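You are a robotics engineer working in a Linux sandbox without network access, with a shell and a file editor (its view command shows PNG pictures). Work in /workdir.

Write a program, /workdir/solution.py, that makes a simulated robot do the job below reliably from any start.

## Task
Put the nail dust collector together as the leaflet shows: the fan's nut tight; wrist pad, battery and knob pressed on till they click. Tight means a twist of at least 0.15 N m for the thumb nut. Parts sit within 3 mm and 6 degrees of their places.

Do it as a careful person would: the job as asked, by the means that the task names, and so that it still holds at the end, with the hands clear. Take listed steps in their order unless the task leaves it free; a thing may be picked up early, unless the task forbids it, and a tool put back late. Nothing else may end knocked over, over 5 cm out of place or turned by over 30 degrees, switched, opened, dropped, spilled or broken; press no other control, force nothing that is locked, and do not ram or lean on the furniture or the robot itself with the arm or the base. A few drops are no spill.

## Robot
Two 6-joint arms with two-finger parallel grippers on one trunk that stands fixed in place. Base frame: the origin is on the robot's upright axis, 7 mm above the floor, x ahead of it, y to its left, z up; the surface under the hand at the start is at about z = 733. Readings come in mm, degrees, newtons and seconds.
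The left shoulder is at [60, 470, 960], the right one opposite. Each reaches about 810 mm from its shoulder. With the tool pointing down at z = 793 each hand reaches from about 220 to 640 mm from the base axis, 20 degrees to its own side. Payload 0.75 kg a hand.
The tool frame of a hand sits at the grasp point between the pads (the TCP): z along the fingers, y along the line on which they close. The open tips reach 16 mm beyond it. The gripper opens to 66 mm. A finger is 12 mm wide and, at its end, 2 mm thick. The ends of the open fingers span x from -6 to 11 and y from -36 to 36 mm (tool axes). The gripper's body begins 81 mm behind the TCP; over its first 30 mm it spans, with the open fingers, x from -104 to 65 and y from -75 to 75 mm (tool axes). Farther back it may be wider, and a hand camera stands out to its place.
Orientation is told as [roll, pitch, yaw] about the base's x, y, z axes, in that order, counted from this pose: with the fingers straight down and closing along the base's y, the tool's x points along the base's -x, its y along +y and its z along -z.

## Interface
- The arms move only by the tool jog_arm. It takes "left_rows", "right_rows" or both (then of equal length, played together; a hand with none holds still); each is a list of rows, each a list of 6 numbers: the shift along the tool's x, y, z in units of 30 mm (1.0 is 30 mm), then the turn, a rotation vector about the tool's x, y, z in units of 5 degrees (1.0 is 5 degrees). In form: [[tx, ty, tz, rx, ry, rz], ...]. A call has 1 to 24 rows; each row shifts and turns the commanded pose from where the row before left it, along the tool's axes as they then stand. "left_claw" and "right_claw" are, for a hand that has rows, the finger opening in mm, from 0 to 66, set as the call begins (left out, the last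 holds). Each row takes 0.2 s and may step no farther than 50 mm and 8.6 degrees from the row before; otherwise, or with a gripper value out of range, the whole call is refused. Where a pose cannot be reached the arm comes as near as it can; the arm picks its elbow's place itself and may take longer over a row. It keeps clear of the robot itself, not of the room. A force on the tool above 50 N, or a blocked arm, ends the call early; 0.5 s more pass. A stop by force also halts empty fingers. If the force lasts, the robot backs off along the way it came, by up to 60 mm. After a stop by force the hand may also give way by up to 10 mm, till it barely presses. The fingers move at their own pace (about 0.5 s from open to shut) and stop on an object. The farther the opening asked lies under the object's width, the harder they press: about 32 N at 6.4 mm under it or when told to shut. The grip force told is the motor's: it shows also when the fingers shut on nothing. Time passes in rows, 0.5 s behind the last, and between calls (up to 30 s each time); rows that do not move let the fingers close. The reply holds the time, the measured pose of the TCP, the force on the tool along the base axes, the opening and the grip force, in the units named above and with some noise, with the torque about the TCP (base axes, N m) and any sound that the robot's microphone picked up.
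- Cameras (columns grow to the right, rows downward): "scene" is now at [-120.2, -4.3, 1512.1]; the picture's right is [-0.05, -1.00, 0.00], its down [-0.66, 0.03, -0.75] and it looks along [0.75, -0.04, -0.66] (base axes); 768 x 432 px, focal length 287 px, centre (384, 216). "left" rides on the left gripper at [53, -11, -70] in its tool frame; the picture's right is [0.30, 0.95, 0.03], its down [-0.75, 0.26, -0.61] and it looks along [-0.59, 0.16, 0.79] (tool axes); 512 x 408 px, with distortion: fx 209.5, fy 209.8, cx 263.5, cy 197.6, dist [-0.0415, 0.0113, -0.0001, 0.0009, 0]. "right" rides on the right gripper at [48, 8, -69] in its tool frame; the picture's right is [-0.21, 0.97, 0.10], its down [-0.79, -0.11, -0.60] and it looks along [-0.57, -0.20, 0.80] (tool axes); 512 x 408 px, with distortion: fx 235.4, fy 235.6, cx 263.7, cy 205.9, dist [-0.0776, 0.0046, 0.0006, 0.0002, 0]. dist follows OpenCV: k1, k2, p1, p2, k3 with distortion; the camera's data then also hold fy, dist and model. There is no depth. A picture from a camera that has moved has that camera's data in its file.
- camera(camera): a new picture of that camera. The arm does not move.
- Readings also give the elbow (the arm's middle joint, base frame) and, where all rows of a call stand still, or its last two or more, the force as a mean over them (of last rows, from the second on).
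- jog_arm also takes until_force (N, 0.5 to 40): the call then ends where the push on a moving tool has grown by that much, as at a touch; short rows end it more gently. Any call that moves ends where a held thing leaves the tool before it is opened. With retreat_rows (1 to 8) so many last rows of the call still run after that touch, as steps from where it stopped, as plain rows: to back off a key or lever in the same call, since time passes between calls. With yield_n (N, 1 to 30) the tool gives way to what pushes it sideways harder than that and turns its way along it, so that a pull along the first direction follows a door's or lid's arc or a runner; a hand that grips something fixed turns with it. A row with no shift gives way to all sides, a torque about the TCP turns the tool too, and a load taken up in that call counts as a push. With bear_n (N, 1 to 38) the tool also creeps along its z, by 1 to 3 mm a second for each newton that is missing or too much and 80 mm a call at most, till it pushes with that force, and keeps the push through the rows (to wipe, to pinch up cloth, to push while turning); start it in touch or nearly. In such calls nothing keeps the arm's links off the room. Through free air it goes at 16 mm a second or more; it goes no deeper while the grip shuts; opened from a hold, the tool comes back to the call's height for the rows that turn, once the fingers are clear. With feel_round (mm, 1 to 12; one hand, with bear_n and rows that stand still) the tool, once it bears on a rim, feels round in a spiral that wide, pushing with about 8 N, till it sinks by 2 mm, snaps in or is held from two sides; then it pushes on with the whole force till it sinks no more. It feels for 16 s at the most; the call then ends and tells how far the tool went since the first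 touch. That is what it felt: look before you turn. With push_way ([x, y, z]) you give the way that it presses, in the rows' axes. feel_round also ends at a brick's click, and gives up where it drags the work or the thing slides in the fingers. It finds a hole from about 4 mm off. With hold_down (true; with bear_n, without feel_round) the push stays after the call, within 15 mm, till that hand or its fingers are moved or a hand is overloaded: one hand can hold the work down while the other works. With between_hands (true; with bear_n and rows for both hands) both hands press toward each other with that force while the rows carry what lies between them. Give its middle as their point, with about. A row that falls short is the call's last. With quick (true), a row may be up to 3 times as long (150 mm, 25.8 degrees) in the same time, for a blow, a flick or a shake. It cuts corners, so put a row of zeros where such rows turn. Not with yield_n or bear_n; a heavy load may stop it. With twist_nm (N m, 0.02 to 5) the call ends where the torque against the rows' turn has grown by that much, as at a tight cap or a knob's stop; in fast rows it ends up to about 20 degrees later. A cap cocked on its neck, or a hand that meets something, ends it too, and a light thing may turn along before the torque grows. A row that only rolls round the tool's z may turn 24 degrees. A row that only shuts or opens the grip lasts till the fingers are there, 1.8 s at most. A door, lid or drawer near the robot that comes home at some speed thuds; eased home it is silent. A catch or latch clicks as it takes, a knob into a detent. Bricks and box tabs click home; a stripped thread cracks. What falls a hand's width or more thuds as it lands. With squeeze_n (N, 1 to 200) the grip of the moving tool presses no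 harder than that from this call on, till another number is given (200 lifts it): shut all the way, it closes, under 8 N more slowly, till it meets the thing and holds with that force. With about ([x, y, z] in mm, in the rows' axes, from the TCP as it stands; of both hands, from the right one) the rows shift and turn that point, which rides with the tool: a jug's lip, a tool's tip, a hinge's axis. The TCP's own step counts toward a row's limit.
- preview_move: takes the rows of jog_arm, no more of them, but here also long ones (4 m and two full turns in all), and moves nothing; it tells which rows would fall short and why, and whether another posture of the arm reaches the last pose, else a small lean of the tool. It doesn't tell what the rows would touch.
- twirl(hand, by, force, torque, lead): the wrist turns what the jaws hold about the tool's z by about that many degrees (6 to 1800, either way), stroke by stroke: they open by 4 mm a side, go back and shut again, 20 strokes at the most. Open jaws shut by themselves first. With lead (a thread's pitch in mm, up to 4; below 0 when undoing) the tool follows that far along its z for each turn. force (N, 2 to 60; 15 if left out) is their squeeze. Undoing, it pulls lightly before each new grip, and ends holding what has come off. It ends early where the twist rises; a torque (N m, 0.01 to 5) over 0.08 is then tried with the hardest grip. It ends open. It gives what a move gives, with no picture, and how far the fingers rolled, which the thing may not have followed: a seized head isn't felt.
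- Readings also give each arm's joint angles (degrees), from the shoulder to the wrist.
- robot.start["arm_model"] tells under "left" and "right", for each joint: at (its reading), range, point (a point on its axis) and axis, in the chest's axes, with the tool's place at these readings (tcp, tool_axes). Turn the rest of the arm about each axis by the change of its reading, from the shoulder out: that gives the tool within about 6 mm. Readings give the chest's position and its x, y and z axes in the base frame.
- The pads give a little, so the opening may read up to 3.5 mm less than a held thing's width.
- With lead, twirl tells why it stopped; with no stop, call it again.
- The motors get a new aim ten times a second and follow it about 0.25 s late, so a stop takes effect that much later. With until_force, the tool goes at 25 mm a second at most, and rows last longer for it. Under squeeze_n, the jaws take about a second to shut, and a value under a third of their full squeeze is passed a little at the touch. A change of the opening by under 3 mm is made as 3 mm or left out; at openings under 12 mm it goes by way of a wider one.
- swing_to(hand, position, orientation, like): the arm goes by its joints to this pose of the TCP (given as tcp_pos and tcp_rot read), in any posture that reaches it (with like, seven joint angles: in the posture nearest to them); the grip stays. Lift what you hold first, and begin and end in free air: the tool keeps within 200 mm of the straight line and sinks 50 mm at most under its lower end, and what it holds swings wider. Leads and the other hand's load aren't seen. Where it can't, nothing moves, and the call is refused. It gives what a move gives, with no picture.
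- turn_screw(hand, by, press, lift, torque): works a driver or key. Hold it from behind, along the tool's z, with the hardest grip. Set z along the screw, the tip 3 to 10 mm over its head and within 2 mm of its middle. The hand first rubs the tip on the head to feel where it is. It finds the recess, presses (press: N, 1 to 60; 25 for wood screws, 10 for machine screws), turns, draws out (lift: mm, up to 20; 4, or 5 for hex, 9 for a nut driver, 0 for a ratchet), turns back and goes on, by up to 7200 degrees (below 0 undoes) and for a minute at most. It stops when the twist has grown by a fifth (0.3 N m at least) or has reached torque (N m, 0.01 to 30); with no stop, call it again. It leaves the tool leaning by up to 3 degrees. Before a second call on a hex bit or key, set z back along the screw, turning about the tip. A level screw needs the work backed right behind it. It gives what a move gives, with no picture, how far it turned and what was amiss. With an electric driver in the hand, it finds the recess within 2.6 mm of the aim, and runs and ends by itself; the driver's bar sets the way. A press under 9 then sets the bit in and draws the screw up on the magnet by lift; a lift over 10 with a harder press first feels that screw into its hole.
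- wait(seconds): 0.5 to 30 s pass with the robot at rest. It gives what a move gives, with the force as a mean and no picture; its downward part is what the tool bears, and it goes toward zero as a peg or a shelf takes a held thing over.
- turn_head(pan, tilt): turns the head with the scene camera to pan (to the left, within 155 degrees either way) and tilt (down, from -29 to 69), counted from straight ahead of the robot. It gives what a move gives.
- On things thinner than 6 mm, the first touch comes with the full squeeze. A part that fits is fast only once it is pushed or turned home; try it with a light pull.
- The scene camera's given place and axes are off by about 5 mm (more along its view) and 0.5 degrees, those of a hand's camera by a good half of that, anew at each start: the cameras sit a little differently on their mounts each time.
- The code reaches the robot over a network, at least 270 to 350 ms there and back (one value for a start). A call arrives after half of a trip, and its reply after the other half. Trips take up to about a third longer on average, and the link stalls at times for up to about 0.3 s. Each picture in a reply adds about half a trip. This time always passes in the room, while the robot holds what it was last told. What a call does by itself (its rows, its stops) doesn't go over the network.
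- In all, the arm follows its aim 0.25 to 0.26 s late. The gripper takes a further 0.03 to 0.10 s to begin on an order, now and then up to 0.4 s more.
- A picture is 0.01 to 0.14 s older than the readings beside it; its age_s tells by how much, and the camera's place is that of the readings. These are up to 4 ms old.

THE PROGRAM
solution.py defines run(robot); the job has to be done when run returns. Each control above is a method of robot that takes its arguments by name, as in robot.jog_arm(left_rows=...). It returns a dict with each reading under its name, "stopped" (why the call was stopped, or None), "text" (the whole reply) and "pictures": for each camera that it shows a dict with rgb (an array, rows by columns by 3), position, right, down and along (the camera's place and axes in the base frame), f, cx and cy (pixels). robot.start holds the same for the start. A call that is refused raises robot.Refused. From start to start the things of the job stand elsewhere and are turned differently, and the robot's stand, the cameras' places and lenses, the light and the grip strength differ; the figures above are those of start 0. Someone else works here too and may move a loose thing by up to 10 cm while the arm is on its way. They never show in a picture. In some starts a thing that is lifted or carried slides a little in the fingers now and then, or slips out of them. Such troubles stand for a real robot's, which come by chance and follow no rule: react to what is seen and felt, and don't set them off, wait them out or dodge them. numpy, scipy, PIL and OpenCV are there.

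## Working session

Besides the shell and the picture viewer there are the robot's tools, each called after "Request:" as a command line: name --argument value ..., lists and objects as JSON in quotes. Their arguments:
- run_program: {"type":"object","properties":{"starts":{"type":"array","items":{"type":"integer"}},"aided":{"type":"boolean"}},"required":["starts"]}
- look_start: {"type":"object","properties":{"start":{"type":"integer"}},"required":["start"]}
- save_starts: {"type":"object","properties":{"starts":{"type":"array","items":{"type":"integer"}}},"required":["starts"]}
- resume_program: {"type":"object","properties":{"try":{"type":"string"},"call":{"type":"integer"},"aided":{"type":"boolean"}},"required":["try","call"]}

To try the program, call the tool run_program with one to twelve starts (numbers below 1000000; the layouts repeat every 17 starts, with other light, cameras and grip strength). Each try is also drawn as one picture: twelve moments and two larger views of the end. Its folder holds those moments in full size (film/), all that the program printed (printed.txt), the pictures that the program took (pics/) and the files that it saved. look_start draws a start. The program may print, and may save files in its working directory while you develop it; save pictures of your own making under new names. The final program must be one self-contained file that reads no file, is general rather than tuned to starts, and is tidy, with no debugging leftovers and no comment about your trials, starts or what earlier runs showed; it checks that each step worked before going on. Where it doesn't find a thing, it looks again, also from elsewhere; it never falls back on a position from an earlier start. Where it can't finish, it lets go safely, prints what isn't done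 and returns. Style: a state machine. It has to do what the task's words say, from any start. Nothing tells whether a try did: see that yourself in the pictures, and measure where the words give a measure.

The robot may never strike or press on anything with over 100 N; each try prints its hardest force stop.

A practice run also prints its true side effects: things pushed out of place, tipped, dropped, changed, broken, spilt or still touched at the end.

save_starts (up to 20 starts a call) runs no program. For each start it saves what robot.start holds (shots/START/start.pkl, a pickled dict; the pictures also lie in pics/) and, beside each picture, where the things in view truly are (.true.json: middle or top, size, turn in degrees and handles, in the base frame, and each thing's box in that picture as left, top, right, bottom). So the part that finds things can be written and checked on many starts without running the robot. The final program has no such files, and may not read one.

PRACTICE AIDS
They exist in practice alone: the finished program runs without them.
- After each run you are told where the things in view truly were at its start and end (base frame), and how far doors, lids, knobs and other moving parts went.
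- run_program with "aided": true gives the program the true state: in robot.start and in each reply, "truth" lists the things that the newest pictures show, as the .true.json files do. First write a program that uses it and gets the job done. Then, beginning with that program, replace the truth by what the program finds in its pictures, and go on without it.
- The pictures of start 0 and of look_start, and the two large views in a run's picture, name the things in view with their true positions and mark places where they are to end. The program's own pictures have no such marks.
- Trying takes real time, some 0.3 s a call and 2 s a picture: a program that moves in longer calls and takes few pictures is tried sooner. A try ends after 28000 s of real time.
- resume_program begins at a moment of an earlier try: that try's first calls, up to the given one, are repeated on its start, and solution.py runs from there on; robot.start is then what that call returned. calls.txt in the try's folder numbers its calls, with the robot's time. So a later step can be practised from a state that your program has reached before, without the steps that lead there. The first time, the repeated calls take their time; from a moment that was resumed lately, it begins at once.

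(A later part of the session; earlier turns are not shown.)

```bash
cd /workdir; cat src/d_vision.py src/e_calibration.py
```

```text
# ---------------------------------------------------------------- pictures

Fit = namedtuple('Fit', 'pose share count information')


class Picture:
    def __init__(self, shot, pose):
        self.rgb = cv2.GaussianBlur(np.asarray(shot['rgb'], np.float32), (0, 0), 0.6)
        self.focal = np.array([shot['f'], shot.get('fy', shot['f'])])
        self.centre = np.array([shot['cx'], shot['cy']])
        self.lens = shot.get('dist', np.zeros(5))
        self.pose = pose
        self.covered = np.zeros(self.rgb.shape[:2], np.uint8)

    @property
    def eye(self):
        return self.pose[:3, 3]

    def pixels(self, points):
        local = place(inverse(self.pose), points)
        depth = np.maximum(local[..., 2], 1.0)
        x, y = local[..., 0] / depth, local[..., 1] / depth
        k1, k2, p1, p2, k3 = self.lens
        r2 = np.minimum(x * x + y * y, 3.5)
        swell = 1 + r2 * (k1 + r2 * (k2 + r2 * k3)) + np.clip(2 * (p1 * y + p2 * x), -0.02, 0.02)
        return np.stack([x * swell + p2 * r2, y * swell + p1 * r2], -1) * self.focal + self.centre

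    def shows(self, pixels):
        size = np.array(self.covered.shape[::-1])
        cells = np.clip(np.rint(pixels), 0, size - 1).astype(int)
        return ((pixels > 3) & (pixels < size - 4)).all(-1) & (self.covered[cells[..., 1], cells[..., 0]] == 0)

    def cover(self, points):
        """Marks the convex hull of the points as a part of the picture that tells nothing."""
        hull = cv2.convexHull(np.clip(self.pixels(points), -2e4, 2e4).astype(np.int32))
        cv2.fillConvexPoly(self.covered, hull, 1)
        cv2.polylines(self.covered, [hull], True, 1, 7)

    def colours(self, pixels, image=None):
        return cv2.remap(self.rgb if image is None else image, pixels.astype(np.float32), None, cv2.INTER_CUBIC,
                         borderMode=cv2.BORDER_REPLICATE)

    def edges(self, shape, pose, reach, screens=()):
        """For each edge point in view: where it is, how its image moves across the edge with it,
        how far off (in pixels, within reach) the picture's edge lies, and how clear that edge is."""
        points, tangents, tints = shape.seen_from(pose, self.eye)
        shown = self.shows(self.pixels(points))
        for screen, at in screens:
            shown &= ~screen.hides(place(inverse(at), points), place(inverse(at), self.eye))
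        points, tangents, tints = points[shown], tangents[shown], tints[shown]
        if not len(points):
            return points, points, np.zeros(0), np.zeros(0)
        pixels = self.pixels(points)
        along = unit(self.pixels(points + 0.5 * tangents) - pixels)
        across = np.c_[-along[:, 1], along[:, 0]]
        slopes = ((self.pixels(points[:, None] + 0.1 * np.eye(3)) - pixels[:, None]) * across[:, None]).sum(2) * 10
        steps = np.arange(-reach - 1, reach + 1.01, 0.5)
        track = pixels[:, None] + across[:, None] * steps[:, None]
        profile = sum(self.colours(track + along[:, None] * side) for side in (-1.2, 0, 1.2)) / 3
        contrast = np.sqrt(((profile[:, 2:] - profile[:, :-2]) ** 2).mean(2))
        change = log_colour(profile[:, :-4]) - log_colour(profile[:, 4:])
        before, middle, after, steps = contrast[:, :-2], contrast[:, 1:-1], contrast[:, 2:], steps[2:-2]
        fitting = (tints == ANY)[:, None] | ((change * TINTS[tints][:, None]).sum(2) > 0.08 * length(change))
        merit = np.sqrt(middle) * np.exp(-0.8 * (steps / reach) ** 2) * (fitting & (middle >= before) & (middle > after))
        best = np.arange(len(points)), merit.argmax(1)
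        bend = np.minimum(before[best] - 2 * middle[best] + after[best], -1e-6)
        offsets = steps[best[1]] + 0.25 * np.clip((before[best] - after[best]) / bend, -1, 1)
        return points, slopes, offsets, np.clip((middle[best] - 1.5) / 7, 0, 1) * (merit[best] > 0)

    def plan_view(self, low, high, pitch, height):
        """Log colours of a level plane on a grid over x (rows) and y (columns), and where it is in view."""
        grid = np.stack(np.meshgrid(np.arange(low[0], high[0], pitch), np.arange(low[1], high[1], pitch), [height],
                                    indexing='ij'), -1)[:, :, 0]
        blur = 0.4 * pitch * self.focal[0] / length(grid.mean((0, 1)) - self.eye)
        pixels = self.pixels(grid)
        return log_colour(self.colours(pixels, cv2.GaussianBlur(self.rgb, (0, 0), blur))), self.shows(pixels)


def log_colour(rgb):
    return np.log(np.maximum(rgb, 0) + 14)


def fit(shape, pose, pictures, slack, reaches=(8, 6, 4, 3, 2, 2), screens=(), pivot=None):
    """Moves the pose till the shape's edges lie on those in the pictures.

    slack tells how far it may be off along and about the axes of the pivot."""
    pivot = shift(*pose[:3, 3]) if pivot is None else pivot
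    stiffness = np.diag(2.0 / np.square(slack))
    local, step = inverse(pivot) @ pose, np.zeros(6)
    for reach in reaches:
        found = [picture.edges(shape, pose, reach, screens) for picture in pictures]
        points, slopes, offsets, clarity = (np.concatenate(column) for column in zip(*found))
        if len(points) < 10:
            return Fit(pose, 0.0, 0, np.zeros((6, 6)))
        levers = points - place(pivot, step[:3])
        jacobian = np.c_[slopes @ pivot[:3, :3], np.radians(np.cross(levers, slopes)) @ pivot[:3, :3]]
        for power in (1, 2, 2):
            weights = clarity / (1 + (offsets / (0.25 * reach + 0.2)) ** 2) ** power
            information = jacobian.T @ (jacobian * weights[:, None])
            change = np.linalg.solve(information + stiffness, jacobian.T @ (weights * offsets) - stiffness @ step)
            step, offsets = step + change, offsets - jacobian @ change
        pose = pivot @ nudge(step) @ local
    return Fit(pose, float(np.mean((np.abs(offsets) < 0.8) & (clarity > 0.1))), len(points), information)


class EdgeMaps:
    """How well the edges of a picture, laid on level planes, agree with each direction and tint."""

    def __init__(self, picture, low, high, pitch):
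        self.picture, self.window = picture, (low, high, pitch)
        self.gradients, self.fields, self.maps = {}, {}, {}

    def gradient(self, height):
        if height not in self.gradients:
            colours, shown = self.picture.plan_view(*self.window, height)
            colours = cv2.GaussianBlur(colours, (0, 0), 0.7)
            shown = cv2.erode(shown.astype(np.uint8), np.ones((3, 3)))[..., None]
            self.gradients[height] = [cv2.Sobel(colours, -1, i, 1 - i, scale=0.25) * shown for i in (0, 1)]
        return self.gradients[height]

    def field(self, height, tint):
        if (height, tint) not in self.fields:
            x, y = self.gradient(height)
            if tint == ANY:
                xx, xy, yy = (x * x).sum(2), (x * y).sum(2), (y * y).sum(2)
                x, y, size = xx - yy, 2 * xy, xx + yy + 0.02
            else:
                x, y = x @ TINTS[tint], y @ TINTS[tint]
                size = np.sqrt(x * x + y * y + 0.01)
            self.fields[height, tint] = x / size, y / size
        return self.fields[height, tint]

    def response(self, height, tint, direction):
        if (height, tint, direction) not in self.maps:
            angle = math.radians(direction) * (2 if tint == ANY else 1)
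            x, y = self.field(height, tint)
            self.maps[height, tint, direction] = x * math.cos(angle) + y * math.sin(angle)
        return self.maps[height, tint, direction]


def search(picture, shape, rest, period, centre, span, count, floor=0.0):
    """Likely poses (with scores, best first) of a shape that lies as rest tells within span of the centre."""
    size = length(place(rest, shape.cloud())[:, :2]).max()
    far = length(picture.eye - [*centre[:2], 0]) / picture.focal[0]
    pitch = max(0.7 * far, min(3.5, 1.0 + size / 50))
    centre, cells = np.array(centre[:2], float), (2 * np.ones(2) * span / pitch).astype(int) + 1
    rim = int((size + 25) / pitch)
    low = centre - (cells // 2 + rim) * pitch
    maps = EdgeMaps(picture, low, low + (cells + 2 * rim + 0.5) * pitch, pitch)
    best, best_yaw = np.full(cells, -1, np.float32), np.zeros(cells, np.float32)
    for yaw in np.linspace(0, period, int(math.radians(period) * size / pitch / 2.2) + 1, endpoint=False):
        points, tangents, tints = shape.seen_from(shift(*centre, floor) @ turn(z=yaw) @ rest, picture.eye)
        chosen = np.linspace(0, len(points) - 1, min(len(points), 110)).astype(int)
        points, tangents, tints = points[chosen], tangents[chosen], tints[chosen]
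        rays = (points - picture.eye) / (points - picture.eye)[:, 2:]
        heights = np.rint(points[:, 2:] / 10) * 10
        corners = np.clip(np.rint(((points + rays * (heights - points[:, 2:]))[:, :2] - centre) / pitch) + rim, 0, 2 * rim)
        tangents = tangents - rays * tangents[:, 2:]
        directions = np.rint(np.degrees(np.arctan2(tangents[:, 0], -tangents[:, 1])) / 20) % 18 * 20
        score = np.zeros(cells, np.float32)
        for (row, column), *kind in zip(corners.astype(int), heights[:, 0], tints, directions):
            score += maps.response(*kind)[row:row + cells[0], column:column + cells[1]]
        score /= len(points)
        best_yaw[score > best] = yaw
        best = np.maximum(best, score)
    found = []
    for _ in range(count):
        cell = np.unravel_index(best.argmax(), best.shape)
        found.append((float(best[cell]), shift(*(low + (np.array(cell) + rim) * pitch), floor) @ turn(z=best_yaw[cell]) @ rest))
        cv2.circle(best, (int(cell[1]), int(cell[0])), int(max(12, size / 3) / pitch), -1, -1)
    return found


# ---------------------------------------------------------------- the arms' geometry

SHOULDERS = {'left': np.array([60.0, 470.0, 960.1]), 'right': np.array([60.0, -470.0, 960.1])}
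UPPER_ARM, ELBOW_OFFSET, FOREARM, HAND = 300.0, 59.55, 300.0, 199.8
JOINT_RANGE = np.array([[-150, -95, 24, -120, 14, -172], [150, 66, 165, 120, 121, 172]])


def spin(axis, angle):
    """The rotation matrix about the x (0), y (1) or z (2) axis."""
    cos, sin = math.cos(math.radians(angle)), math.sin(math.radians(angle))
    return np.array((((1, 0, 0), (0, cos, -sin), (0, sin, cos)), ((cos, 0, sin), (0, 1, 0), (-sin, 0, cos)),
                     ((cos, -sin, 0), (sin, cos, 0), (0, 0, 1)))[axis])


def forward(side, joints):
    """The tool's pose in the base frame, as the motors reckon it."""
    axes = spin(2, joints[0]) @ spin(1, joints[1])
    point = SHOULDERS[side] + axes @ (ELBOW_OFFSET, 0, UPPER_ARM)
    axes = axes @ spin(1, joints[2] - 90)
    point = point + axes[:, 0] * FOREARM
    axes = axes @ spin(0, joints[3]) @ spin(1, joints[4]) @ spin(0, joints[5])
    pose = shift(*(point + axes[:, 0] * HAND))
    pose[:3, :3] = axes[:, ::-1] * (-1, 1, 1)
    return pose


def backward(side, poses):
    """The joint angles for which forward() gives these poses; out of reach, the elbow comes out straight."""
    wrist = poses[..., :3, 3] - poses[..., :3, 2] * HAND - SHOULDERS[side]
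    reach, upper = length(wrist), math.hypot(ELBOW_OFFSET, UPPER_ARM)
    rise = 90 - arccos(wrist[..., 2] / reach)
    shoulder = bearing((ELBOW_OFFSET, UPPER_ARM)) - rise - arccos((upper ** 2 + reach ** 2 - FOREARM ** 2) / (2 * upper * reach))
    dip = arccos((FOREARM ** 2 + reach ** 2 - upper ** 2) / (2 * FOREARM * reach)) - rise
    outward = unit(wrist * (1, 1, 0))
    along = outward * np.cos(np.radians(dip))[..., None] - UP * np.sin(np.radians(dip))[..., None]
    across = np.cross(UP, outward)
    hand = np.stack([along, across, np.cross(along, across)], -2) @ poses[..., :3, :3]
    return np.stack([bearing((wrist[..., 0], wrist[..., 1])), shoulder, 90 + dip - shoulder,
                     bearing((-hand[..., 2, 2], hand[..., 1, 2])), arccos(hand[..., 0, 2]),
                     bearing((-hand[..., 0, 0], hand[..., 0, 1]))], -1)


def leeway(joints):
    """How far the joint that is nearest to an end of its working range is from it."""
    return np.minimum(joints - JOINT_RANGE[0], JOINT_RANGE[1] - joints).min(-1)


def read_pose(position, angles):
    pose = shift(*position)
    pose[:3, :3] = spin(2, angles[2]) @ spin(1, angles[1]) @ spin(0, angles[0]) * (-1, 1, -1)
    return pose


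def pose_angles(pose):
    axes = pose[:3, :3] * (-1, 1, -1)
    return [bearing((axes[2, 2], axes[2, 1])), arccos(axes[2, 0]) - 90, bearing(axes[:, 0])]


def shot_pose(shot):
    left, _, right = np.linalg.svd(np.c_[shot['right'], shot['down'], shot['along']])
    pose = shift(*shot['position'])
    pose[:3, :3] = left @ right
    return pose


def finger_hulls(opening):
    """Convex pieces of both fingers, as points in the tool's frame."""
    sections = [np.array([(x, y, z) for x in (x0, x1) for y in (y0, y1)]) for z, x0, x1, y0, y1 in FINGER]
    pieces = [np.vstack(pair) for pair in zip(sections, sections[1:])]
    pieces.append(lattice((0, 10, -55), (22, 44, -31), 100))
    return [(piece + (0, opening / 2, 0)) * (1, side, 1) for piece in pieces for side in (-1, 1)]


def finger_shape(opening):
    shape = Shape()
    for side in (-1, 1):
        corners = (np.array([(-20.3, 5.3, -35), (-1.7, 0.1, TIP), (7.85, 0.1, TIP), (7.85, 2.9, TIP), (15, 19, -20)])
                   + (0, opening / 2, 0)) * (1, side, 1)
        for ends, count in zip(zip(corners, corners[1:]), (24, 6, 2, 20)):
            shape.line(*ends[::-side], count, DARK)
    return shape


Sighting = namedtuple('Sighting', 'side joints seen root stay')


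class Calibration:
    """Ties both arms to the work frame: the base frame, set down on the table and scaled to the parts' models.

    Each arm's stand, joint zeros and camera mount are fitted to what its camera sees of its own fingers and of
    the collector's base."""
    MIDDLE = (450.0, 0.0)
    ARM_SLACK = np.array([7, 7, 5, .5, .5, .9, .2, .5, .5, 2.5, 2.5, 2.5, 3, 3, 4, .3, .3, .3])

    def __init__(self, start):
        self.mounts = {side: inverse(read_pose(start[side + '_tcp_pos'], start[side + '_tcp_rot']))
                       @ shot_pose(start['pictures'][side]) for side in SHOULDERS}
        self.sightings, self.stays = [], []
        self.adopt(np.zeros(38))

    def adopt(self, values):
        """Takes over the unknowns, each given in units of its own uncertainty."""
        self.values = values
        self.table, self.scale = 735 + 12 * values[0], 1 + 0.03 * values[1]
        errors = dict(zip(SHOULDERS, values[2:38].reshape(2, 18) * self.ARM_SLACK))
        self.stand = {side: shift(*at) @ nudge(errors[side][:6]) @ shift(*-at) for side, at in SHOULDERS.items()}
        self.zeros = {side: errors[side][6:12] for side in SHOULDERS}
        self.mount = {side: self.mounts[side] @ nudge(errors[side][12:]) for side in SHOULDERS}
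        self.bases = [pose @ nudge(step * 20) for pose, step in zip(self.stays, values[38:].reshape(-1, 6))]

    def to_work(self, pose):
        return shift(*self.MIDDLE) @ scaled(inverse(shift(*self.MIDDLE, self.table)) @ pose, 1 / self.scale)

    def tool(self, side, joints):
        return self.to_work(self.stand[side] @ forward(side, joints + self.zeros[side]))

    def camera(self, side, tool):
        return tool @ scaled(self.mount[side], 1 / self.scale)

    def joints(self, side, tools):
        """The joint readings at which the tool is at these poses."""
        poses = shift(*self.MIDDLE, self.table) @ scaled(inverse(shift(*self.MIDDLE)) @ tools, self.scale)
        return backward(side, inverse(self.stand[side]) @ poses) - self.zeros[side]

    def misfit(self, values):
        self.adopt(values)
        parts = [values] + [(base[2, 3] / 0.5, base[2, 0] / 0.003, base[2, 1] / 0.003) for base in self.bases]
        for side, joints, seen, root, stay in self.sightings:
            expected = (inverse(self.mount[side]) if stay is None
                        else inverse(self.camera(side, self.tool(side, joints))) @ self.bases[stay])
            parts.append(root @ between(seen, expected))
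        return np.concatenate(parts)

    def solve(self):
        values = np.r_[self.values, np.zeros(38 + 6 * len(self.stays) - len(self.values))]
        for tolerance in (1e3, 10, 3, 3):
            misfit = self.misfit(values)
            jacobian = np.stack([self.misfit(values + step) - misfit for step in np.eye(len(values)) * 1e-3], 1) / 1e-3
            weighted = jacobian.T / (1 + (misfit / tolerance) ** 2)
            values = values - np.linalg.solve(weighted @ jacobian, weighted @ misfit)
        self.adopt(values)

    def note(self, side, joints, picture, found, stay):
        spread = 0.5 * np.linalg.inv(found.information + 1e-4 * np.eye(6)) + np.diag([0.3] * 3 + [0.15] * 3) ** 2
        root = np.linalg.cholesky(np.linalg.inv(spread)).T
        self.sightings.append(Sighting(side, joints, inverse(picture.pose) @ found.pose, root, stay))

    def add_fingers(self, side, shot, opening):
        picture = Picture(shot, self.mount[side])
        found = fit(finger_shape(opening), np.eye(4), [picture], (3, 3, 4, .6, .6, .6), (20, 14, 10, 7, 4, 3, 2),
                    pivot=picture.pose)
        if found.share > 0.5:
            found = fit(finger_shape(opening), found.pose, [picture], (2, 2, 2, 1, 1, 1), (2,))
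            self.note(side, None, picture, found, None)
        return found

    def add_base(self, side, joints, picture, found):
        """A base that is not where the earlier sightings put it has been moved, and gets a pose of its own."""
        known = sum(sighting.side == side and sighting.stay is not None for sighting in self.sightings)
        if not self.stays or length(between(self.bases[-1], found.pose)[:2]) > (45, 20, 10, 6)[min(known, 3)]:
            self.stays.append(found.pose)
        self.note(side, joints, picture, found, len(self.stays) - 1)
        self.solve()

    def picture(self, side, joints, shot, opening):
        tool = self.tool(side, joints)
        picture = Picture(shot, self.camera(side, tool))
        for hull in finger_hulls(opening):
            picture.cover(place(tool, hull / self.scale))
        return picture
```

```bash
cd /workdir; cat src/f_arm.py src/g_bench.py src/h_planner.py
```

```text
# ---------------------------------------------------------------- moving an arm

SHOULDER_ONLY = np.eye(6)[1]


class Setback(Exception):
    """A step that did not work out, and from which the job can go on another way."""


class Arm:
    """Drives one arm by its joints.

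    The joints stick and rest off their aim. Coming in along the same short run-up makes that offset (lag)
    repeat, so that it can be measured and aimed off; and a joint that is left alone stays where it is."""
    RUN_UP = np.array([0.8, -4.2, -1.5, 1.3, 1.3, 1.3])
    SCATTER = np.array([0.1, 0.15, 0.2, 0.1, 0.13, 0.13])  # by how much a joint misses after its run-up
    STIFFNESS = np.array([4.5, 4.5, 5.0, 2.0, 2.0, 2.0])  # N m per degree

    def __init__(self, robot, side, calibration):
        self.robot, self.side, self.calibration = robot, side, calibration
        self.home = backward(side, shift(300, 450 * np.sign(SHOULDERS[side][1]), 1050) @ turn(y=180))
        self.lags = np.array([self.trail(self.home, -self.RUN_UP)] * 2)
        self.heard = ''
        self.read(robot.start)
        self.lose_aim()

    def read(self, reply):
        self.joints = backward(self.side, read_pose(reply[self.side + '_tcp_pos'], reply[self.side + '_tcp_rot']))
        self.opening = max(0.0, reply[self.side + '_grip_width'])
        self.force = np.array(reply[self.side + '_wrist_force'])
        self.heard += reply['text']

    def lose_aim(self):
        """After a move that ended by itself, the pose that the motors aim at is only roughly known."""
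        self.aim, self.aim_known = self.joints, False

    @property
    def tool(self):
        return self.calibration.tool(self.side, self.joints)

    def solve(self, tools):
        return self.calibration.joints(self.side, tools)

    def shot(self):
        return self.robot.camera(camera=self.side)['pictures'][self.side]

    def look(self):
        return self.calibration.picture(self.side, self.joints, self.shot(), self.opening)

    def swing(self, joints):
        pose, sign = forward(self.side, joints), -np.sign(SHOULDERS[self.side][1])
        self.read(self.robot.swing_to(hand=self.side, position=pose[:3, 3].tolist(), orientation=np.array(pose_angles(pose)).tolist(),
                                      like=np.insert(joints * (sign, 1, 1, sign, 1, sign), 2, 0).tolist()))
        self.aim, self.aim_known = joints, True
        if np.abs(self.joints - joints).max() > 6:
            self.lose_aim()
            raise Setback('the arm did not get there')

    def jog(self, rows, **options):
        reply = self.robot.jog_arm(**{self.side + '_rows': rows}, **options)
        self.read(reply)
        return reply

    def follow(self, waypoints, pace=30.0, opening=None, pause=1):
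        """Moves the aim through these joint angles by at most `pace` mm a row."""
        poses = [forward(self.side, self.aim)]
        for start, end in zip([self.aim] + waypoints, waypoints):
            for count in itertools.count(1):
                leg = [forward(self.side, joints) for joints in np.linspace(start, end, count + 1)]
                steps = np.array([between(*pair) for pair in zip(leg, leg[1:])])
                if length(steps[:, :3]).max() <= pace and length(steps[:, 3:]).max() <= 8.4:
                    break
            poses += leg[1:]
        rows = [(between(*pair) / (30, 30, 30, 5, 5, 5)).tolist() for pair in zip(poses, poses[1:])] + [[0.0] * 6] * pause
        claw = {} if opening is None else {self.side + '_claw': float(np.clip(opening, 0, 66))}
        for first in range(0, len(rows), 24):
            reply = self.jog(rows[first:first + 24], **claw)
            if reply['stopped'] or 'out of reach' in reply['text']:
                self.lose_aim()
                raise Setback(reply['stopped'] or 'out of reach')
        self.aim = ([self.aim] + waypoints)[-1]

    def grip(self, opening):
        self.follow([], opening=opening, pause=5)

    def slide(self, vector, pace=8.0):
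        """Moves the tool along a straight line."""
        shares = np.linspace(0, 1, math.ceil(length(vector) / 20) + 1)[1:]
        self.glide([self.solve(shift(*np.multiply(vector, share)) @ self.tool) for share in shares], pace)

    def trail(self, joints, heading):
        """About how far the joints rest from their aim after a move in these directions."""
        reach = length((forward(self.side, joints)[:3, 3] - SHOULDERS[self.side])[:2])
        return np.where(np.less(heading, 0), (0.15, reach / 205, 1.0, 0.15, 0.3, 0.15), (-0.15, 0.3, -0.1, -0.25, -0.25, -0.15))

    def glide(self, waypoints, pace=8.0, opening=None):
        """Takes the joints themselves through the waypoints, with the aim running ahead of them."""
        aims, at = [], self.joints
        offset = np.clip(at - self.aim, self.trail(at, 1), self.trail(at, -1))
        for goal in np.clip(waypoints, JOINT_RANGE[0] - 2, JOINT_RANGE[1] + 2):
            before, offset = offset, np.where(np.abs(goal - at) > 0.15, self.trail(goal, goal - at), offset)
            aims += [at - offset] * int(np.abs(offset - before).max() > 0.35) + [goal - offset]
            at = goal
        self.follow(aims, pace, opening)

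    def dip(self, depth):
        """Lowers the tool by the shoulder alone."""
        self.follow([self.aim + depth * SHOULDER_ONLY / -self.motion(self.tool[:3, 3])[1, 2]], 2.5)

    def motion(self, point):
        """For each joint, how a degree of it shifts a point that rides with the tool, and turns the tool."""
        local = inverse(self.tool) @ shift(*point)
        return np.array([between(shift(*point), self.calibration.tool(self.side, self.joints + step) @ local)
                         for step in np.eye(6) * 0.1]) * 10

    def settle(self, goal, point, tolerance):
        """Corrects the joints that promise most, again and again, till the tool is at the goal.

        tolerance: how far the point may be off sideways and in height, and the tool in tilt and in yaw."""
        scale, local = np.array(tolerance)[[0, 0, 1, 2, 2, 3]], inverse(goal) @ shift(*point)
        for attempt in range(12):
            miss = between(shift(*point), self.tool @ local) / scale
            if length(miss) < 1 + attempt / 10:
                break
            slopes, options = (self.motion((self.tool @ local)[:3, 3]) / scale).T, []
            for moved in np.array([*itertools.product((0, 1), (0,), *[(0, 1)] * 4), (1,) * 6][1:]):
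                change = -np.linalg.pinv(slopes * moved) @ miss
                options.append((length(miss + slopes @ change) ** 2 + np.square(slopes * moved * self.SCATTER).sum() / 2, moved, change))
            _, moved, change = min(options, key=lambda option: option[0])
            lag = self.lags[moved[1]]
            aim = np.where(moved, self.joints + change - lag, self.aim)
            self.follow([aim + self.RUN_UP * moved * share for share in ((1, 1, 0.6, 0.25, 0) if moved[1] else (1, 1, -0.15, 0))])
            lag += np.clip(self.joints - aim - lag, -0.5, 0.5) * moved * 0.4
            note('  moved', ''.join(map(str, moved)), between(shift(*point), self.tool @ local))  #DEV
        note('settled', attempt, miss * scale)  #DEV

    def descend(self, goal, point, tolerance, height, overshoot):
        """Settles that high over the goal, on the arc along which the shoulder then takes the point there."""
        self.glide([self.solve(shift(z=height + 14) @ goal)], 5)
        way = self.motion(place(self.tool @ inverse(goal), point))[1, :3]
        back = shift(*way * height / way[2])
        self.settle(back @ goal, place(back, point), tolerance)
        self.dip(height + overshoot)

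    def bear(self, force, **options):
        """Pushes straight down with that force, and then takes the strain off the joints."""
        reply = self.jog([[0.0] * 6] * 4, bear_n=force, push_way=(-self.tool[2, :3]).tolist(), **options)
        note('bear', force, options, self.force, reply['text'].split('head pan')[1][20:].replace('\n', ' | ')[:150])  #DEV
        self.relax()

    def relax(self):
        self.swing(self.joints - (self.trail(self.joints, 1) + self.trail(self.joints, -1)) / 2)

    def roll(self, angle, step=24.0, **options):
        """Turns the last joint alone to that angle; tells whether it got there without a stop."""
        count = math.ceil(abs(angle - self.aim[5]) / step + 0.01)
        reply = self.jog([[0.0] * 5 + [float(angle - self.aim[5]) / count / 5]] * count, **options)
        note('roll', angle, options, self.joints[5], np.array(reply[self.side + '_moment']) * 100, self.opening, reply['text'].split('head pan')[1][20:].replace('\n', ' | ')[:150]) if options else None  #DEV
        self.aim = np.r_[self.aim[:5], angle]
        if reply['stopped']:
            self.relax()
        return not reply['stopped']

    def strain(self, force, point):
        """The aim at which the tool, where it now is, pushes down on the point with that force."""
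        motion = self.motion(point)[:, 2]
        return self.joints - self.trail(self.joints, -motion) * (np.abs(motion) > 0.7) - np.degrees(motion * force) / 1000 / self.STIFFNESS


# ---------------------------------------------------------------- the bench

def hand_cloud(opening):
    """Points on the fingers, and round the gripper's body, its camera and the wrist with some room to spare."""
    sections = np.array(FINGER)[::-1]
    finger = [(np.interp(z, sections[:, 0], sections[:, i]), np.interp(z, sections[:, 0], sections[:, j]) + opening / 2, z)
              for z in (TIP, 4, -8, -20, -32, -48, -64) for i in (1, 2) for j in (3, 4)]
    return np.vstack([finger, np.multiply(finger, (1, -1, 1)), lattice((-110, -80, -118), (70, 80, -75), 45),
                      lattice((35, -35, -55), (72, 35, -55), 40), lattice((-45, -45, -240), (45, 45, -160), 90)])


def likely_floor(name):
    return 0.0 if name == 'base' else BOARD / 2


class Bench:
    """Where the things are, and where the table is free."""
    LOW, HIGH, PITCH = np.array([200.0, -640.0]), np.array([840.0, 640.0]), 4.0

    def __init__(self):
        self.poses = {}
        self.fitted = []
        self.overview = None

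    def move(self, name, pose):
        """Notes a new pose; the base and what is fitted to it move as one."""
        change = pose @ inverse(self.poses.setdefault(name, pose))
        for other in self.fitted if name in self.fitted else [name]:
            self.poses[other] = change @ self.poses[other]

    def look_of(self, name):
        return SHAPES['body' if name == 'base' and 'duct' in self.fitted else name]

    def others(self, *names):
        return [(SHAPES[name], pose) for name, pose in self.poses.items() if name not in names]

    def clearance(self, frames, cloud, *ignored):
        """For each frame, how far the cloud placed there stays from the table and from the things."""
        points = cloud @ frames[:, :3, :3].swapaxes(1, 2) + frames[:, None, :3, 3]
        least = np.minimum(5 * points[..., 2].min(1), 40)
        for shape, pose in self.others(*ignored):
            corners = place(pose, shape.cloud())
            near = ((points > corners.min(0) - 40) & (points < corners.max(0) + 40)).all(2)
            np.minimum.at(least, np.nonzero(near)[0], shape.distance(place(inverse(pose), points[near])))
        return least

    def candidates(self, name, screens):
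        """Poses at which the overview seems to show the thing, best first, leaving out what the screens explain."""
        shape, found = self.look_of(name), []
        for rest, y in itertools.product(PARTS[name].rests, (-380, 0, 380)):
            for score, pose in search(self.overview, shape, *rest, (520, y), (290, 200), 12, likely_floor(name)):
                inner = place(pose, (shape.cloud() + shape.cloud().mean(0)) / 2)
                ground = inner - (inner - self.overview.eye) * ((inner[:, 2] - 1) / (inner[:, 2] - self.overview.eye[2]))[:, None]
                taken = [screen.hides(place(inverse(at), ground), place(inverse(at), self.overview.eye)) for screen, at in screens]
                if np.mean(np.any(taken, 0)) < 0.5 and self.sample(self.table, pose[:3, 3]):
                    match = fit(shape, pose, [self.overview], (8, 8, 0.1, 0.1, 0.1, 6), (3, 2, 2))
                    found.append((score + 0.3 * match.share + 0.5 * self.sample(self.loose, ground).mean(), match.pose))
        return [pose for _, pose in sorted(found, key=lambda item: -item[0])]

    def survey(self, picture, known=()):
        """Takes in a picture of the scene camera; the poses of the known things are kept."""
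        self.overview = picture
        self.map_surfaces()
        self.poses = {name: self.poses[name] for name in known}
        if 'leaflet' not in known:
            self.poses['leaflet'] = self.find_leaflet()
        for name in ('base', 'yellow filter', 'teal filter', 'duct', 'pad', 'battery', 'nut', 'grille', 'rotor', 'knob'):
            found = [] if name in known else self.candidates(name, self.others())
            if found:
                self.poses[name] = found[0]
        self.poses.update({name: self.find_board(name) for name in BOARDS})

    def find_board(self, name):
        shape = SHAPES[name]
        guesses = [pose for _, pose in search(self.overview, shape, turn(z=-120), 60, (470, 310 * BOARDS[name]), (140, 200), 4)]
        return max((fit(shape, pose, [self.overview], (30, 30, 0.1, 0.1, 0.1, 8), (4, 3, 2, 2)) for pose in guesses),
                   key=lambda match: match.share * match.count).pose

    def find_leaflet(self):
        shape = SHAPES['leaflet']
        guesses = [pose for y in (-200, 0, 200) for _, pose in search(self.overview, shape, turn(z=-125), 70, (760, y), (170, 110), 2)]
        return max((fit(shape, pose, [self.overview], (30, 30, 3, 0.3, 0.3, 8)) for pose in guesses),
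                   key=lambda match: match.share * match.count).pose

    def map_surfaces(self):
        """Sorts the table into bare wood, plain board and loose things, by colour and smoothness."""
        colours, shown = self.overview.plan_view(self.LOW, self.HIGH, self.PITCH, 0)
        colours = cv2.GaussianBlur(colours, (0, 0), 0.7)
        hue = colours - colours.mean(2, keepdims=True)
        warmth = hue[..., 0] - hue[..., 2]
        middle = np.s_[20:-20, 50:-50]
        wood_hue = np.median(hue[middle][warmth[middle] > np.percentile(warmth[middle], 70)], 0)
        slate_hue = np.median(hue[middle][warmth[middle] < np.percentile(warmth[middle], 40)], 0)
        apart = length(wood_hue - slate_hue)
        self.wood = cv2.morphologyEx(((length(hue - wood_hue) < 0.35 * apart) & shown).astype(np.uint8), cv2.MORPH_OPEN, np.ones((3, 3)))
        _, labels, stats, _ = cv2.connectedComponentsWithStats(self.wood)
        pieces = [label for label in np.unique(labels[middle]) if label and stats[label, cv2.CC_STAT_AREA] > 400]
        self.table = cv2.fillConvexPoly(np.zeros_like(self.wood), cv2.convexHull(np.argwhere(np.isin(labels, pieces))[:, ::-1].copy()), 1)
        rough = cv2.morphologyEx(colours.mean(2), cv2.MORPH_GRADIENT, np.ones((3, 3)))
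        self.wood &= self.table
        grey = (length(hue - slate_hue) < 0.25 * apart) & (rough < 0.1)
        self.slate = (grey & (colours.mean(2) < np.median(colours.mean(2)[middle][grey[middle]]) + 0.3)) & self.table
        things = cv2.morphologyEx(self.table & ~self.wood & ~self.slate, cv2.MORPH_OPEN, np.ones((3, 3)))
        _, labels = cv2.connectedComponents(cv2.morphologyEx(things, cv2.MORPH_OPEN, np.ones((9, 9))))
        self.loose = things & ~cv2.dilate(np.isin(labels, labels[-6][labels[-6] > 0]).astype(np.uint8), np.ones((5, 5)))

    def sample(self, layer, points):
        cells = np.clip(np.rint((points[..., :2] - self.LOW) / self.PITCH), 0, np.array(layer.shape) - 1).astype(int)
        return layer[cells[..., 0], cells[..., 1]]

    def room(self, surface, *lifted):
        """For each cell, how far that surface is free round it once the named things are lifted."""
        free, eye = surface.copy(), self.overview.eye
        for name in sorted(self.poses.keys() - BOARDS.keys(), key=lambda name: name not in lifted):
            points = place(self.poses[name], SHAPES[name].cloud())
            if name in lifted:
                points = np.vstack([points, eye + (points - eye) * (eye[2] / (eye[2] - points[:, 2:]))])
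            hull = cv2.convexHull(np.rint((points[:, :2] - self.LOW) / self.PITCH).astype(np.int32)[:, ::-1].copy())
            cv2.fillConvexPoly(free, hull, int(name in lifted))
            cv2.polylines(free, [hull], True, int(name in lifted), 4)
        return cv2.distanceTransform(np.pad(free, 1), cv2.DIST_L2, 5)[1:-1, 1:-1] * self.PITCH


# ---------------------------------------------------------------- planning

Plan = namedtuple('Plan', 'cost arm grasp lean')
LEANS = (0, -7, 7, -14, 14)
RELAY_COST = 6.0
SMALL_PARTS = ('nut', 'knob', 'battery')


def open_for(grasp):
    return min(66.0, grasp.width + 19)


def leaning(grasp, lean):
    """The grasp's pose with the closing line out of true by that angle; the part turns as the fingers shut."""
    return grasp.pose @ shift(z=TIP - 5) @ turn(x=lean) @ shift(z=5 - TIP - abs(lean) * grasp.width / 250)


class Planner:
    """Chooses arms, grasps, places and paths."""

    def __init__(self, arms, bench):
        self.arms, self.bench = arms, bench

    def tool_costs(self, arm, tools, opening, *ignored, rise=45, spare=5):
        """The cost of working with the tool at each pose: endless where it is out of reach or would collide."""
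        flat = tools.reshape(-1, 4, 4)
        room = np.minimum(leeway(arm.solve(flat)), leeway(arm.solve(shift(z=rise) @ flat)))
        costs, reached = np.full(len(flat), np.inf), room > spare
        if reached.any():
            gap = self.bench.clearance(flat[reached], hand_cloud(opening), *ignored)
            costs[reached] = np.where(gap > 1, 12 / room[reached] + 3 / np.maximum(gap, 1), np.inf)
        return costs.reshape(tools.shape[:-2])

    def grasp_costs(self, arm, name, poses, choices, leans=(0,), spare=5):
        """Costs by pose of the part, grasp and lean."""
        costs = np.zeros((len(poses), len(choices), len(leans)))
        for width in {grasp.width for grasp in choices}:
            group = [i for i, grasp in enumerate(choices) if grasp.width == width]
            tools = np.array(poses)[:, None, None] @ np.array([[leaning(choices[i], lean) for lean in leans] for i in group])
            costs[:, group] = self.tool_costs(arm, tools, open_for(choices[group[0]]), name, spare=spare)
        return costs + np.square(leans) / 50

    def seats(self, name):
        part = PARTS[name]
        return [self.bench.poses[part.host] @ part.seat @ turn(z=yaw) for yaw in part.turns]

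    def seat_costs(self, arm, name, choices, spare=5):
        """Costs by turn of the seat and grasp."""
        return self.grasp_costs(arm, name, self.seats(name), choices, spare=spare)[..., 0]

    def best_pick(self, name, onward, arms):
        """The cheapest way to take the part, given the cost of going on with each arm and grasp."""
        choices, plans = PARTS[name].grasps, []
        for arm in arms:
            costs = self.grasp_costs(arm, name, [self.bench.poses[name]], choices, LEANS)[0]
            usable = np.flatnonzero(np.isfinite(costs).any(1))
            if len(usable):
                kept = [choices[i] for i in usable]
                costs = costs[usable] + (onward(arm, kept) + [grasp.cost for grasp in kept])[:, None]
                grasp, lean = np.unravel_index(costs.argmin(), costs.shape)
                plans.append(Plan(costs.min(), arm, kept[grasp], LEANS[lean]))
        return min(plans, key=lambda plan: plan.cost, default=Plan(np.inf, None, None, 0))

    def to_seat(self, name):
        return self.best_pick(name, lambda arm, choices: self.seat_costs(arm, name, choices).min(0), self.arms)

    def to_table(self, name, stops):
        """The cheapest way to take the part to one of the stops, which are pairs of a pose and its cost."""
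        poses, costs = [pose for pose, _ in stops], np.array([cost for _, cost in stops])
        return self.best_pick(name, lambda arm, choices: (self.grasp_costs(arm, name, poses, choices)[..., 0] + costs[:, None]).min(0),
                              self.arms if stops else ())

    def spots(self, name):
        """Free places for the part on the table or a board, each with a cost."""
        bench, found = self.bench, []
        size = length(place(PARTS[name].rests[0].pose, SHAPES[name].cloud())[:, :2]).max()
        for surface, height, cost in ((bench.wood, 0, 0), (bench.slate, 5.5, 1)):
            room = bench.room(surface)
            for _ in range(14):
                cell = np.unravel_index(room.argmax(), room.shape)
                if room[cell] > size + 8:
                    found.append((shift(*(bench.LOW + np.array(cell) * bench.PITCH), height), cost + 20 / (room[cell] - size)))
                cv2.circle(room, (int(cell[1]), int(cell[0])), 16, 0, -1)
        return found

    def relay_stops(self, name):
        """Poses on the table from which the part can be taken straight to its seat."""
        part = PARTS[name]
        stops = [(spot @ turn(z=yaw) @ rest.pose, cost + RELAY_COST) for spot, cost in self.spots(name)
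                 for rest in part.rests for yaw in range(0, 360, 30)]
        onward = np.full(len(stops), np.inf)
        for arm in self.arms if stops else ():
            costs = self.seat_costs(arm, name, part.grasps).min(0) + [grasp.cost for grasp in part.grasps]
            best = costs.argsort()[:16]
            picks = self.grasp_costs(arm, name, [pose for pose, _ in stops], [part.grasps[i] for i in best], spare=10)
            onward = np.minimum(onward, (picks[..., 0] + costs[best]).min(1))
        return [(pose, cost + more) for (pose, cost), more in zip(stops, onward) if np.isfinite(more)]

    @staticmethod
    def shaft_reach(bases):
        """How far the shaft is from the nearer and from the farther shoulder."""
        shaft = (bases @ shift(*FAN))[..., :2, 3]
        return np.sort([length(shaft - shoulder[:2]) for shoulder in SHOULDERS.values()], 0)

    def in_the_way(self, base):
        return [name for name in SMALL_PARTS if name in self.bench.poses and name not in self.bench.fitted
                and SHAPES['base'].distance(place(inverse(base) @ self.bench.poses[name], SHAPES[name].cloud())).min() < 22]

    def nut_turners(self, base, spare=5):
        """The arms that can stand upright over the shaft, the one with most leeway first."""
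        tools = base @ shift(*FAN, 62) @ np.array([turn(z=yaw) @ turn(y=180) for yaw in (0, 120, 240)])
        room = {arm: leeway(arm.solve(tools)).max() for arm in self.arms}
        return sorted((arm for arm in room if room[arm] > spare), key=room.get, reverse=True)

    def base_stops(self):
        """Free poses for the base at which a hand can turn the nut."""
        bench, start = self.bench, self.bench.poses['base']
        room = bench.room(bench.wood, 'base', *SMALL_PARTS)
        level = turn(z=bearing(start[:, 0]))
        poses = np.array([shift(x, y) @ turn(z=yaw) @ level for x, y, yaw in lattice((300, -200, -36), (560, 200, 36), 12)])
        footprint = lattice((-104, -78, 0), (104, 78, 0), 15)
        gap = bench.sample(room, footprint @ poses[:, :3, :3].swapaxes(1, 2) + poses[:, None, :3, 3]).min(1)
        near, far = self.shaft_reach(poses)
        costs = (20 / np.maximum(gap, 1) + np.maximum(near - 550, 0) / 30 + np.maximum(far - 580, 0) / 50
                 + length(poses[:, :3, 3] - start[:3, 3]) / 300 + length(poses[:, :3, 0] - start[:3, 0]))
        stops = [(poses[i], costs[i] + 3 * len(self.in_the_way(poses[i])))
                 for i in np.flatnonzero((gap > 7) & (near < 590)) if self.nut_turners(poses[i], 16)]
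        return sorted(stops, key=lambda stop: stop[1])[:40]

    def viewpoint(self, arm, point, distance, sideways=0.0, rolls=range(-150, 151, 30), tilt=0, cant=0):
        """Cost and joint angles of a pose from which the hand camera has the point in the free part of its picture."""
        aimed = shift(*point) @ turn(z=bearing(point - SHOULDERS[arm.side])) @ turn(x=cant)
        tools = np.array([aimed @ turn(y=180 - lean) @ turn(z=roll) @ shift(0.2 * distance - 37, sideways, -distance)
                          for lean in range(tilt, 70, 5) for roll in rolls])
        joints = arm.solve(tools)
        slant = arccos(unit((tools @ (50, 0, -70, 1))[:, :3] - point)[:, 2])
        costs = self.tool_costs(arm, tools, 66, rise=0) + (slant / 30) ** 2 + np.abs(joints - arm.joints).max(1) / 200
        costs[self.bench.clearance(tools, hand_cloud(66)) < 22] = np.inf
        return costs.min(), joints[costs.argmin()]

    def path(self, arm, goal, cloud, *ignored):
        """Waypoints to the goal's joint angles that keep the cloud round the tool clear, raised and drawn in as needed."""
        lift, tuck = np.array([0, -1, 0, 0, 1, 0]), np.array([0, -1, 1.8, 0, -0.8, 0])
        start, best = arm.joints, (-np.inf, None)
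        for first, last, middle in sorted(itertools.product((0, 4, 9, 15), (0, 4, 9, 15), (0, 15, 35)), key=sum):
            corners = [start + lift * first, (start + goal + lift * (first + last)) / 2 + tuck * middle, goal + lift * last]
            corners = [np.clip(joints, *JOINT_RANGE) for joints in corners] + [goal]
            track = np.vstack([np.linspace(a, b, int(np.abs((b - a) / (2, 2, 3, 6, 6, 9)).max()) + 2)
                               for a, b in zip([start] + corners, corners)])
            tools = np.array([arm.calibration.tool(arm.side, joints) for joints in track])
            gaps = self.bench.clearance(tools, cloud, *ignored)
            away = [length((tools - end)[:, :3, 3]) + 40 * length((tools - end)[:, :3, 0]) for end in tools[[0, -1]]]
            wanted = np.minimum(32, np.minimum(gaps[0] + 0.4 * away[0], gaps[-1] + 0.4 * away[1]) - 3)
            best = max(best, ((gaps - wanted).min(), corners), key=lambda option: option[0])
            if best[0] >= 0:
                break
        note('path', first, last, middle, best[0]) if best[0] < 0 else None  #DEV
        if best[0] < -22:
            raise Setback('no clear path')
        return best[1]
```

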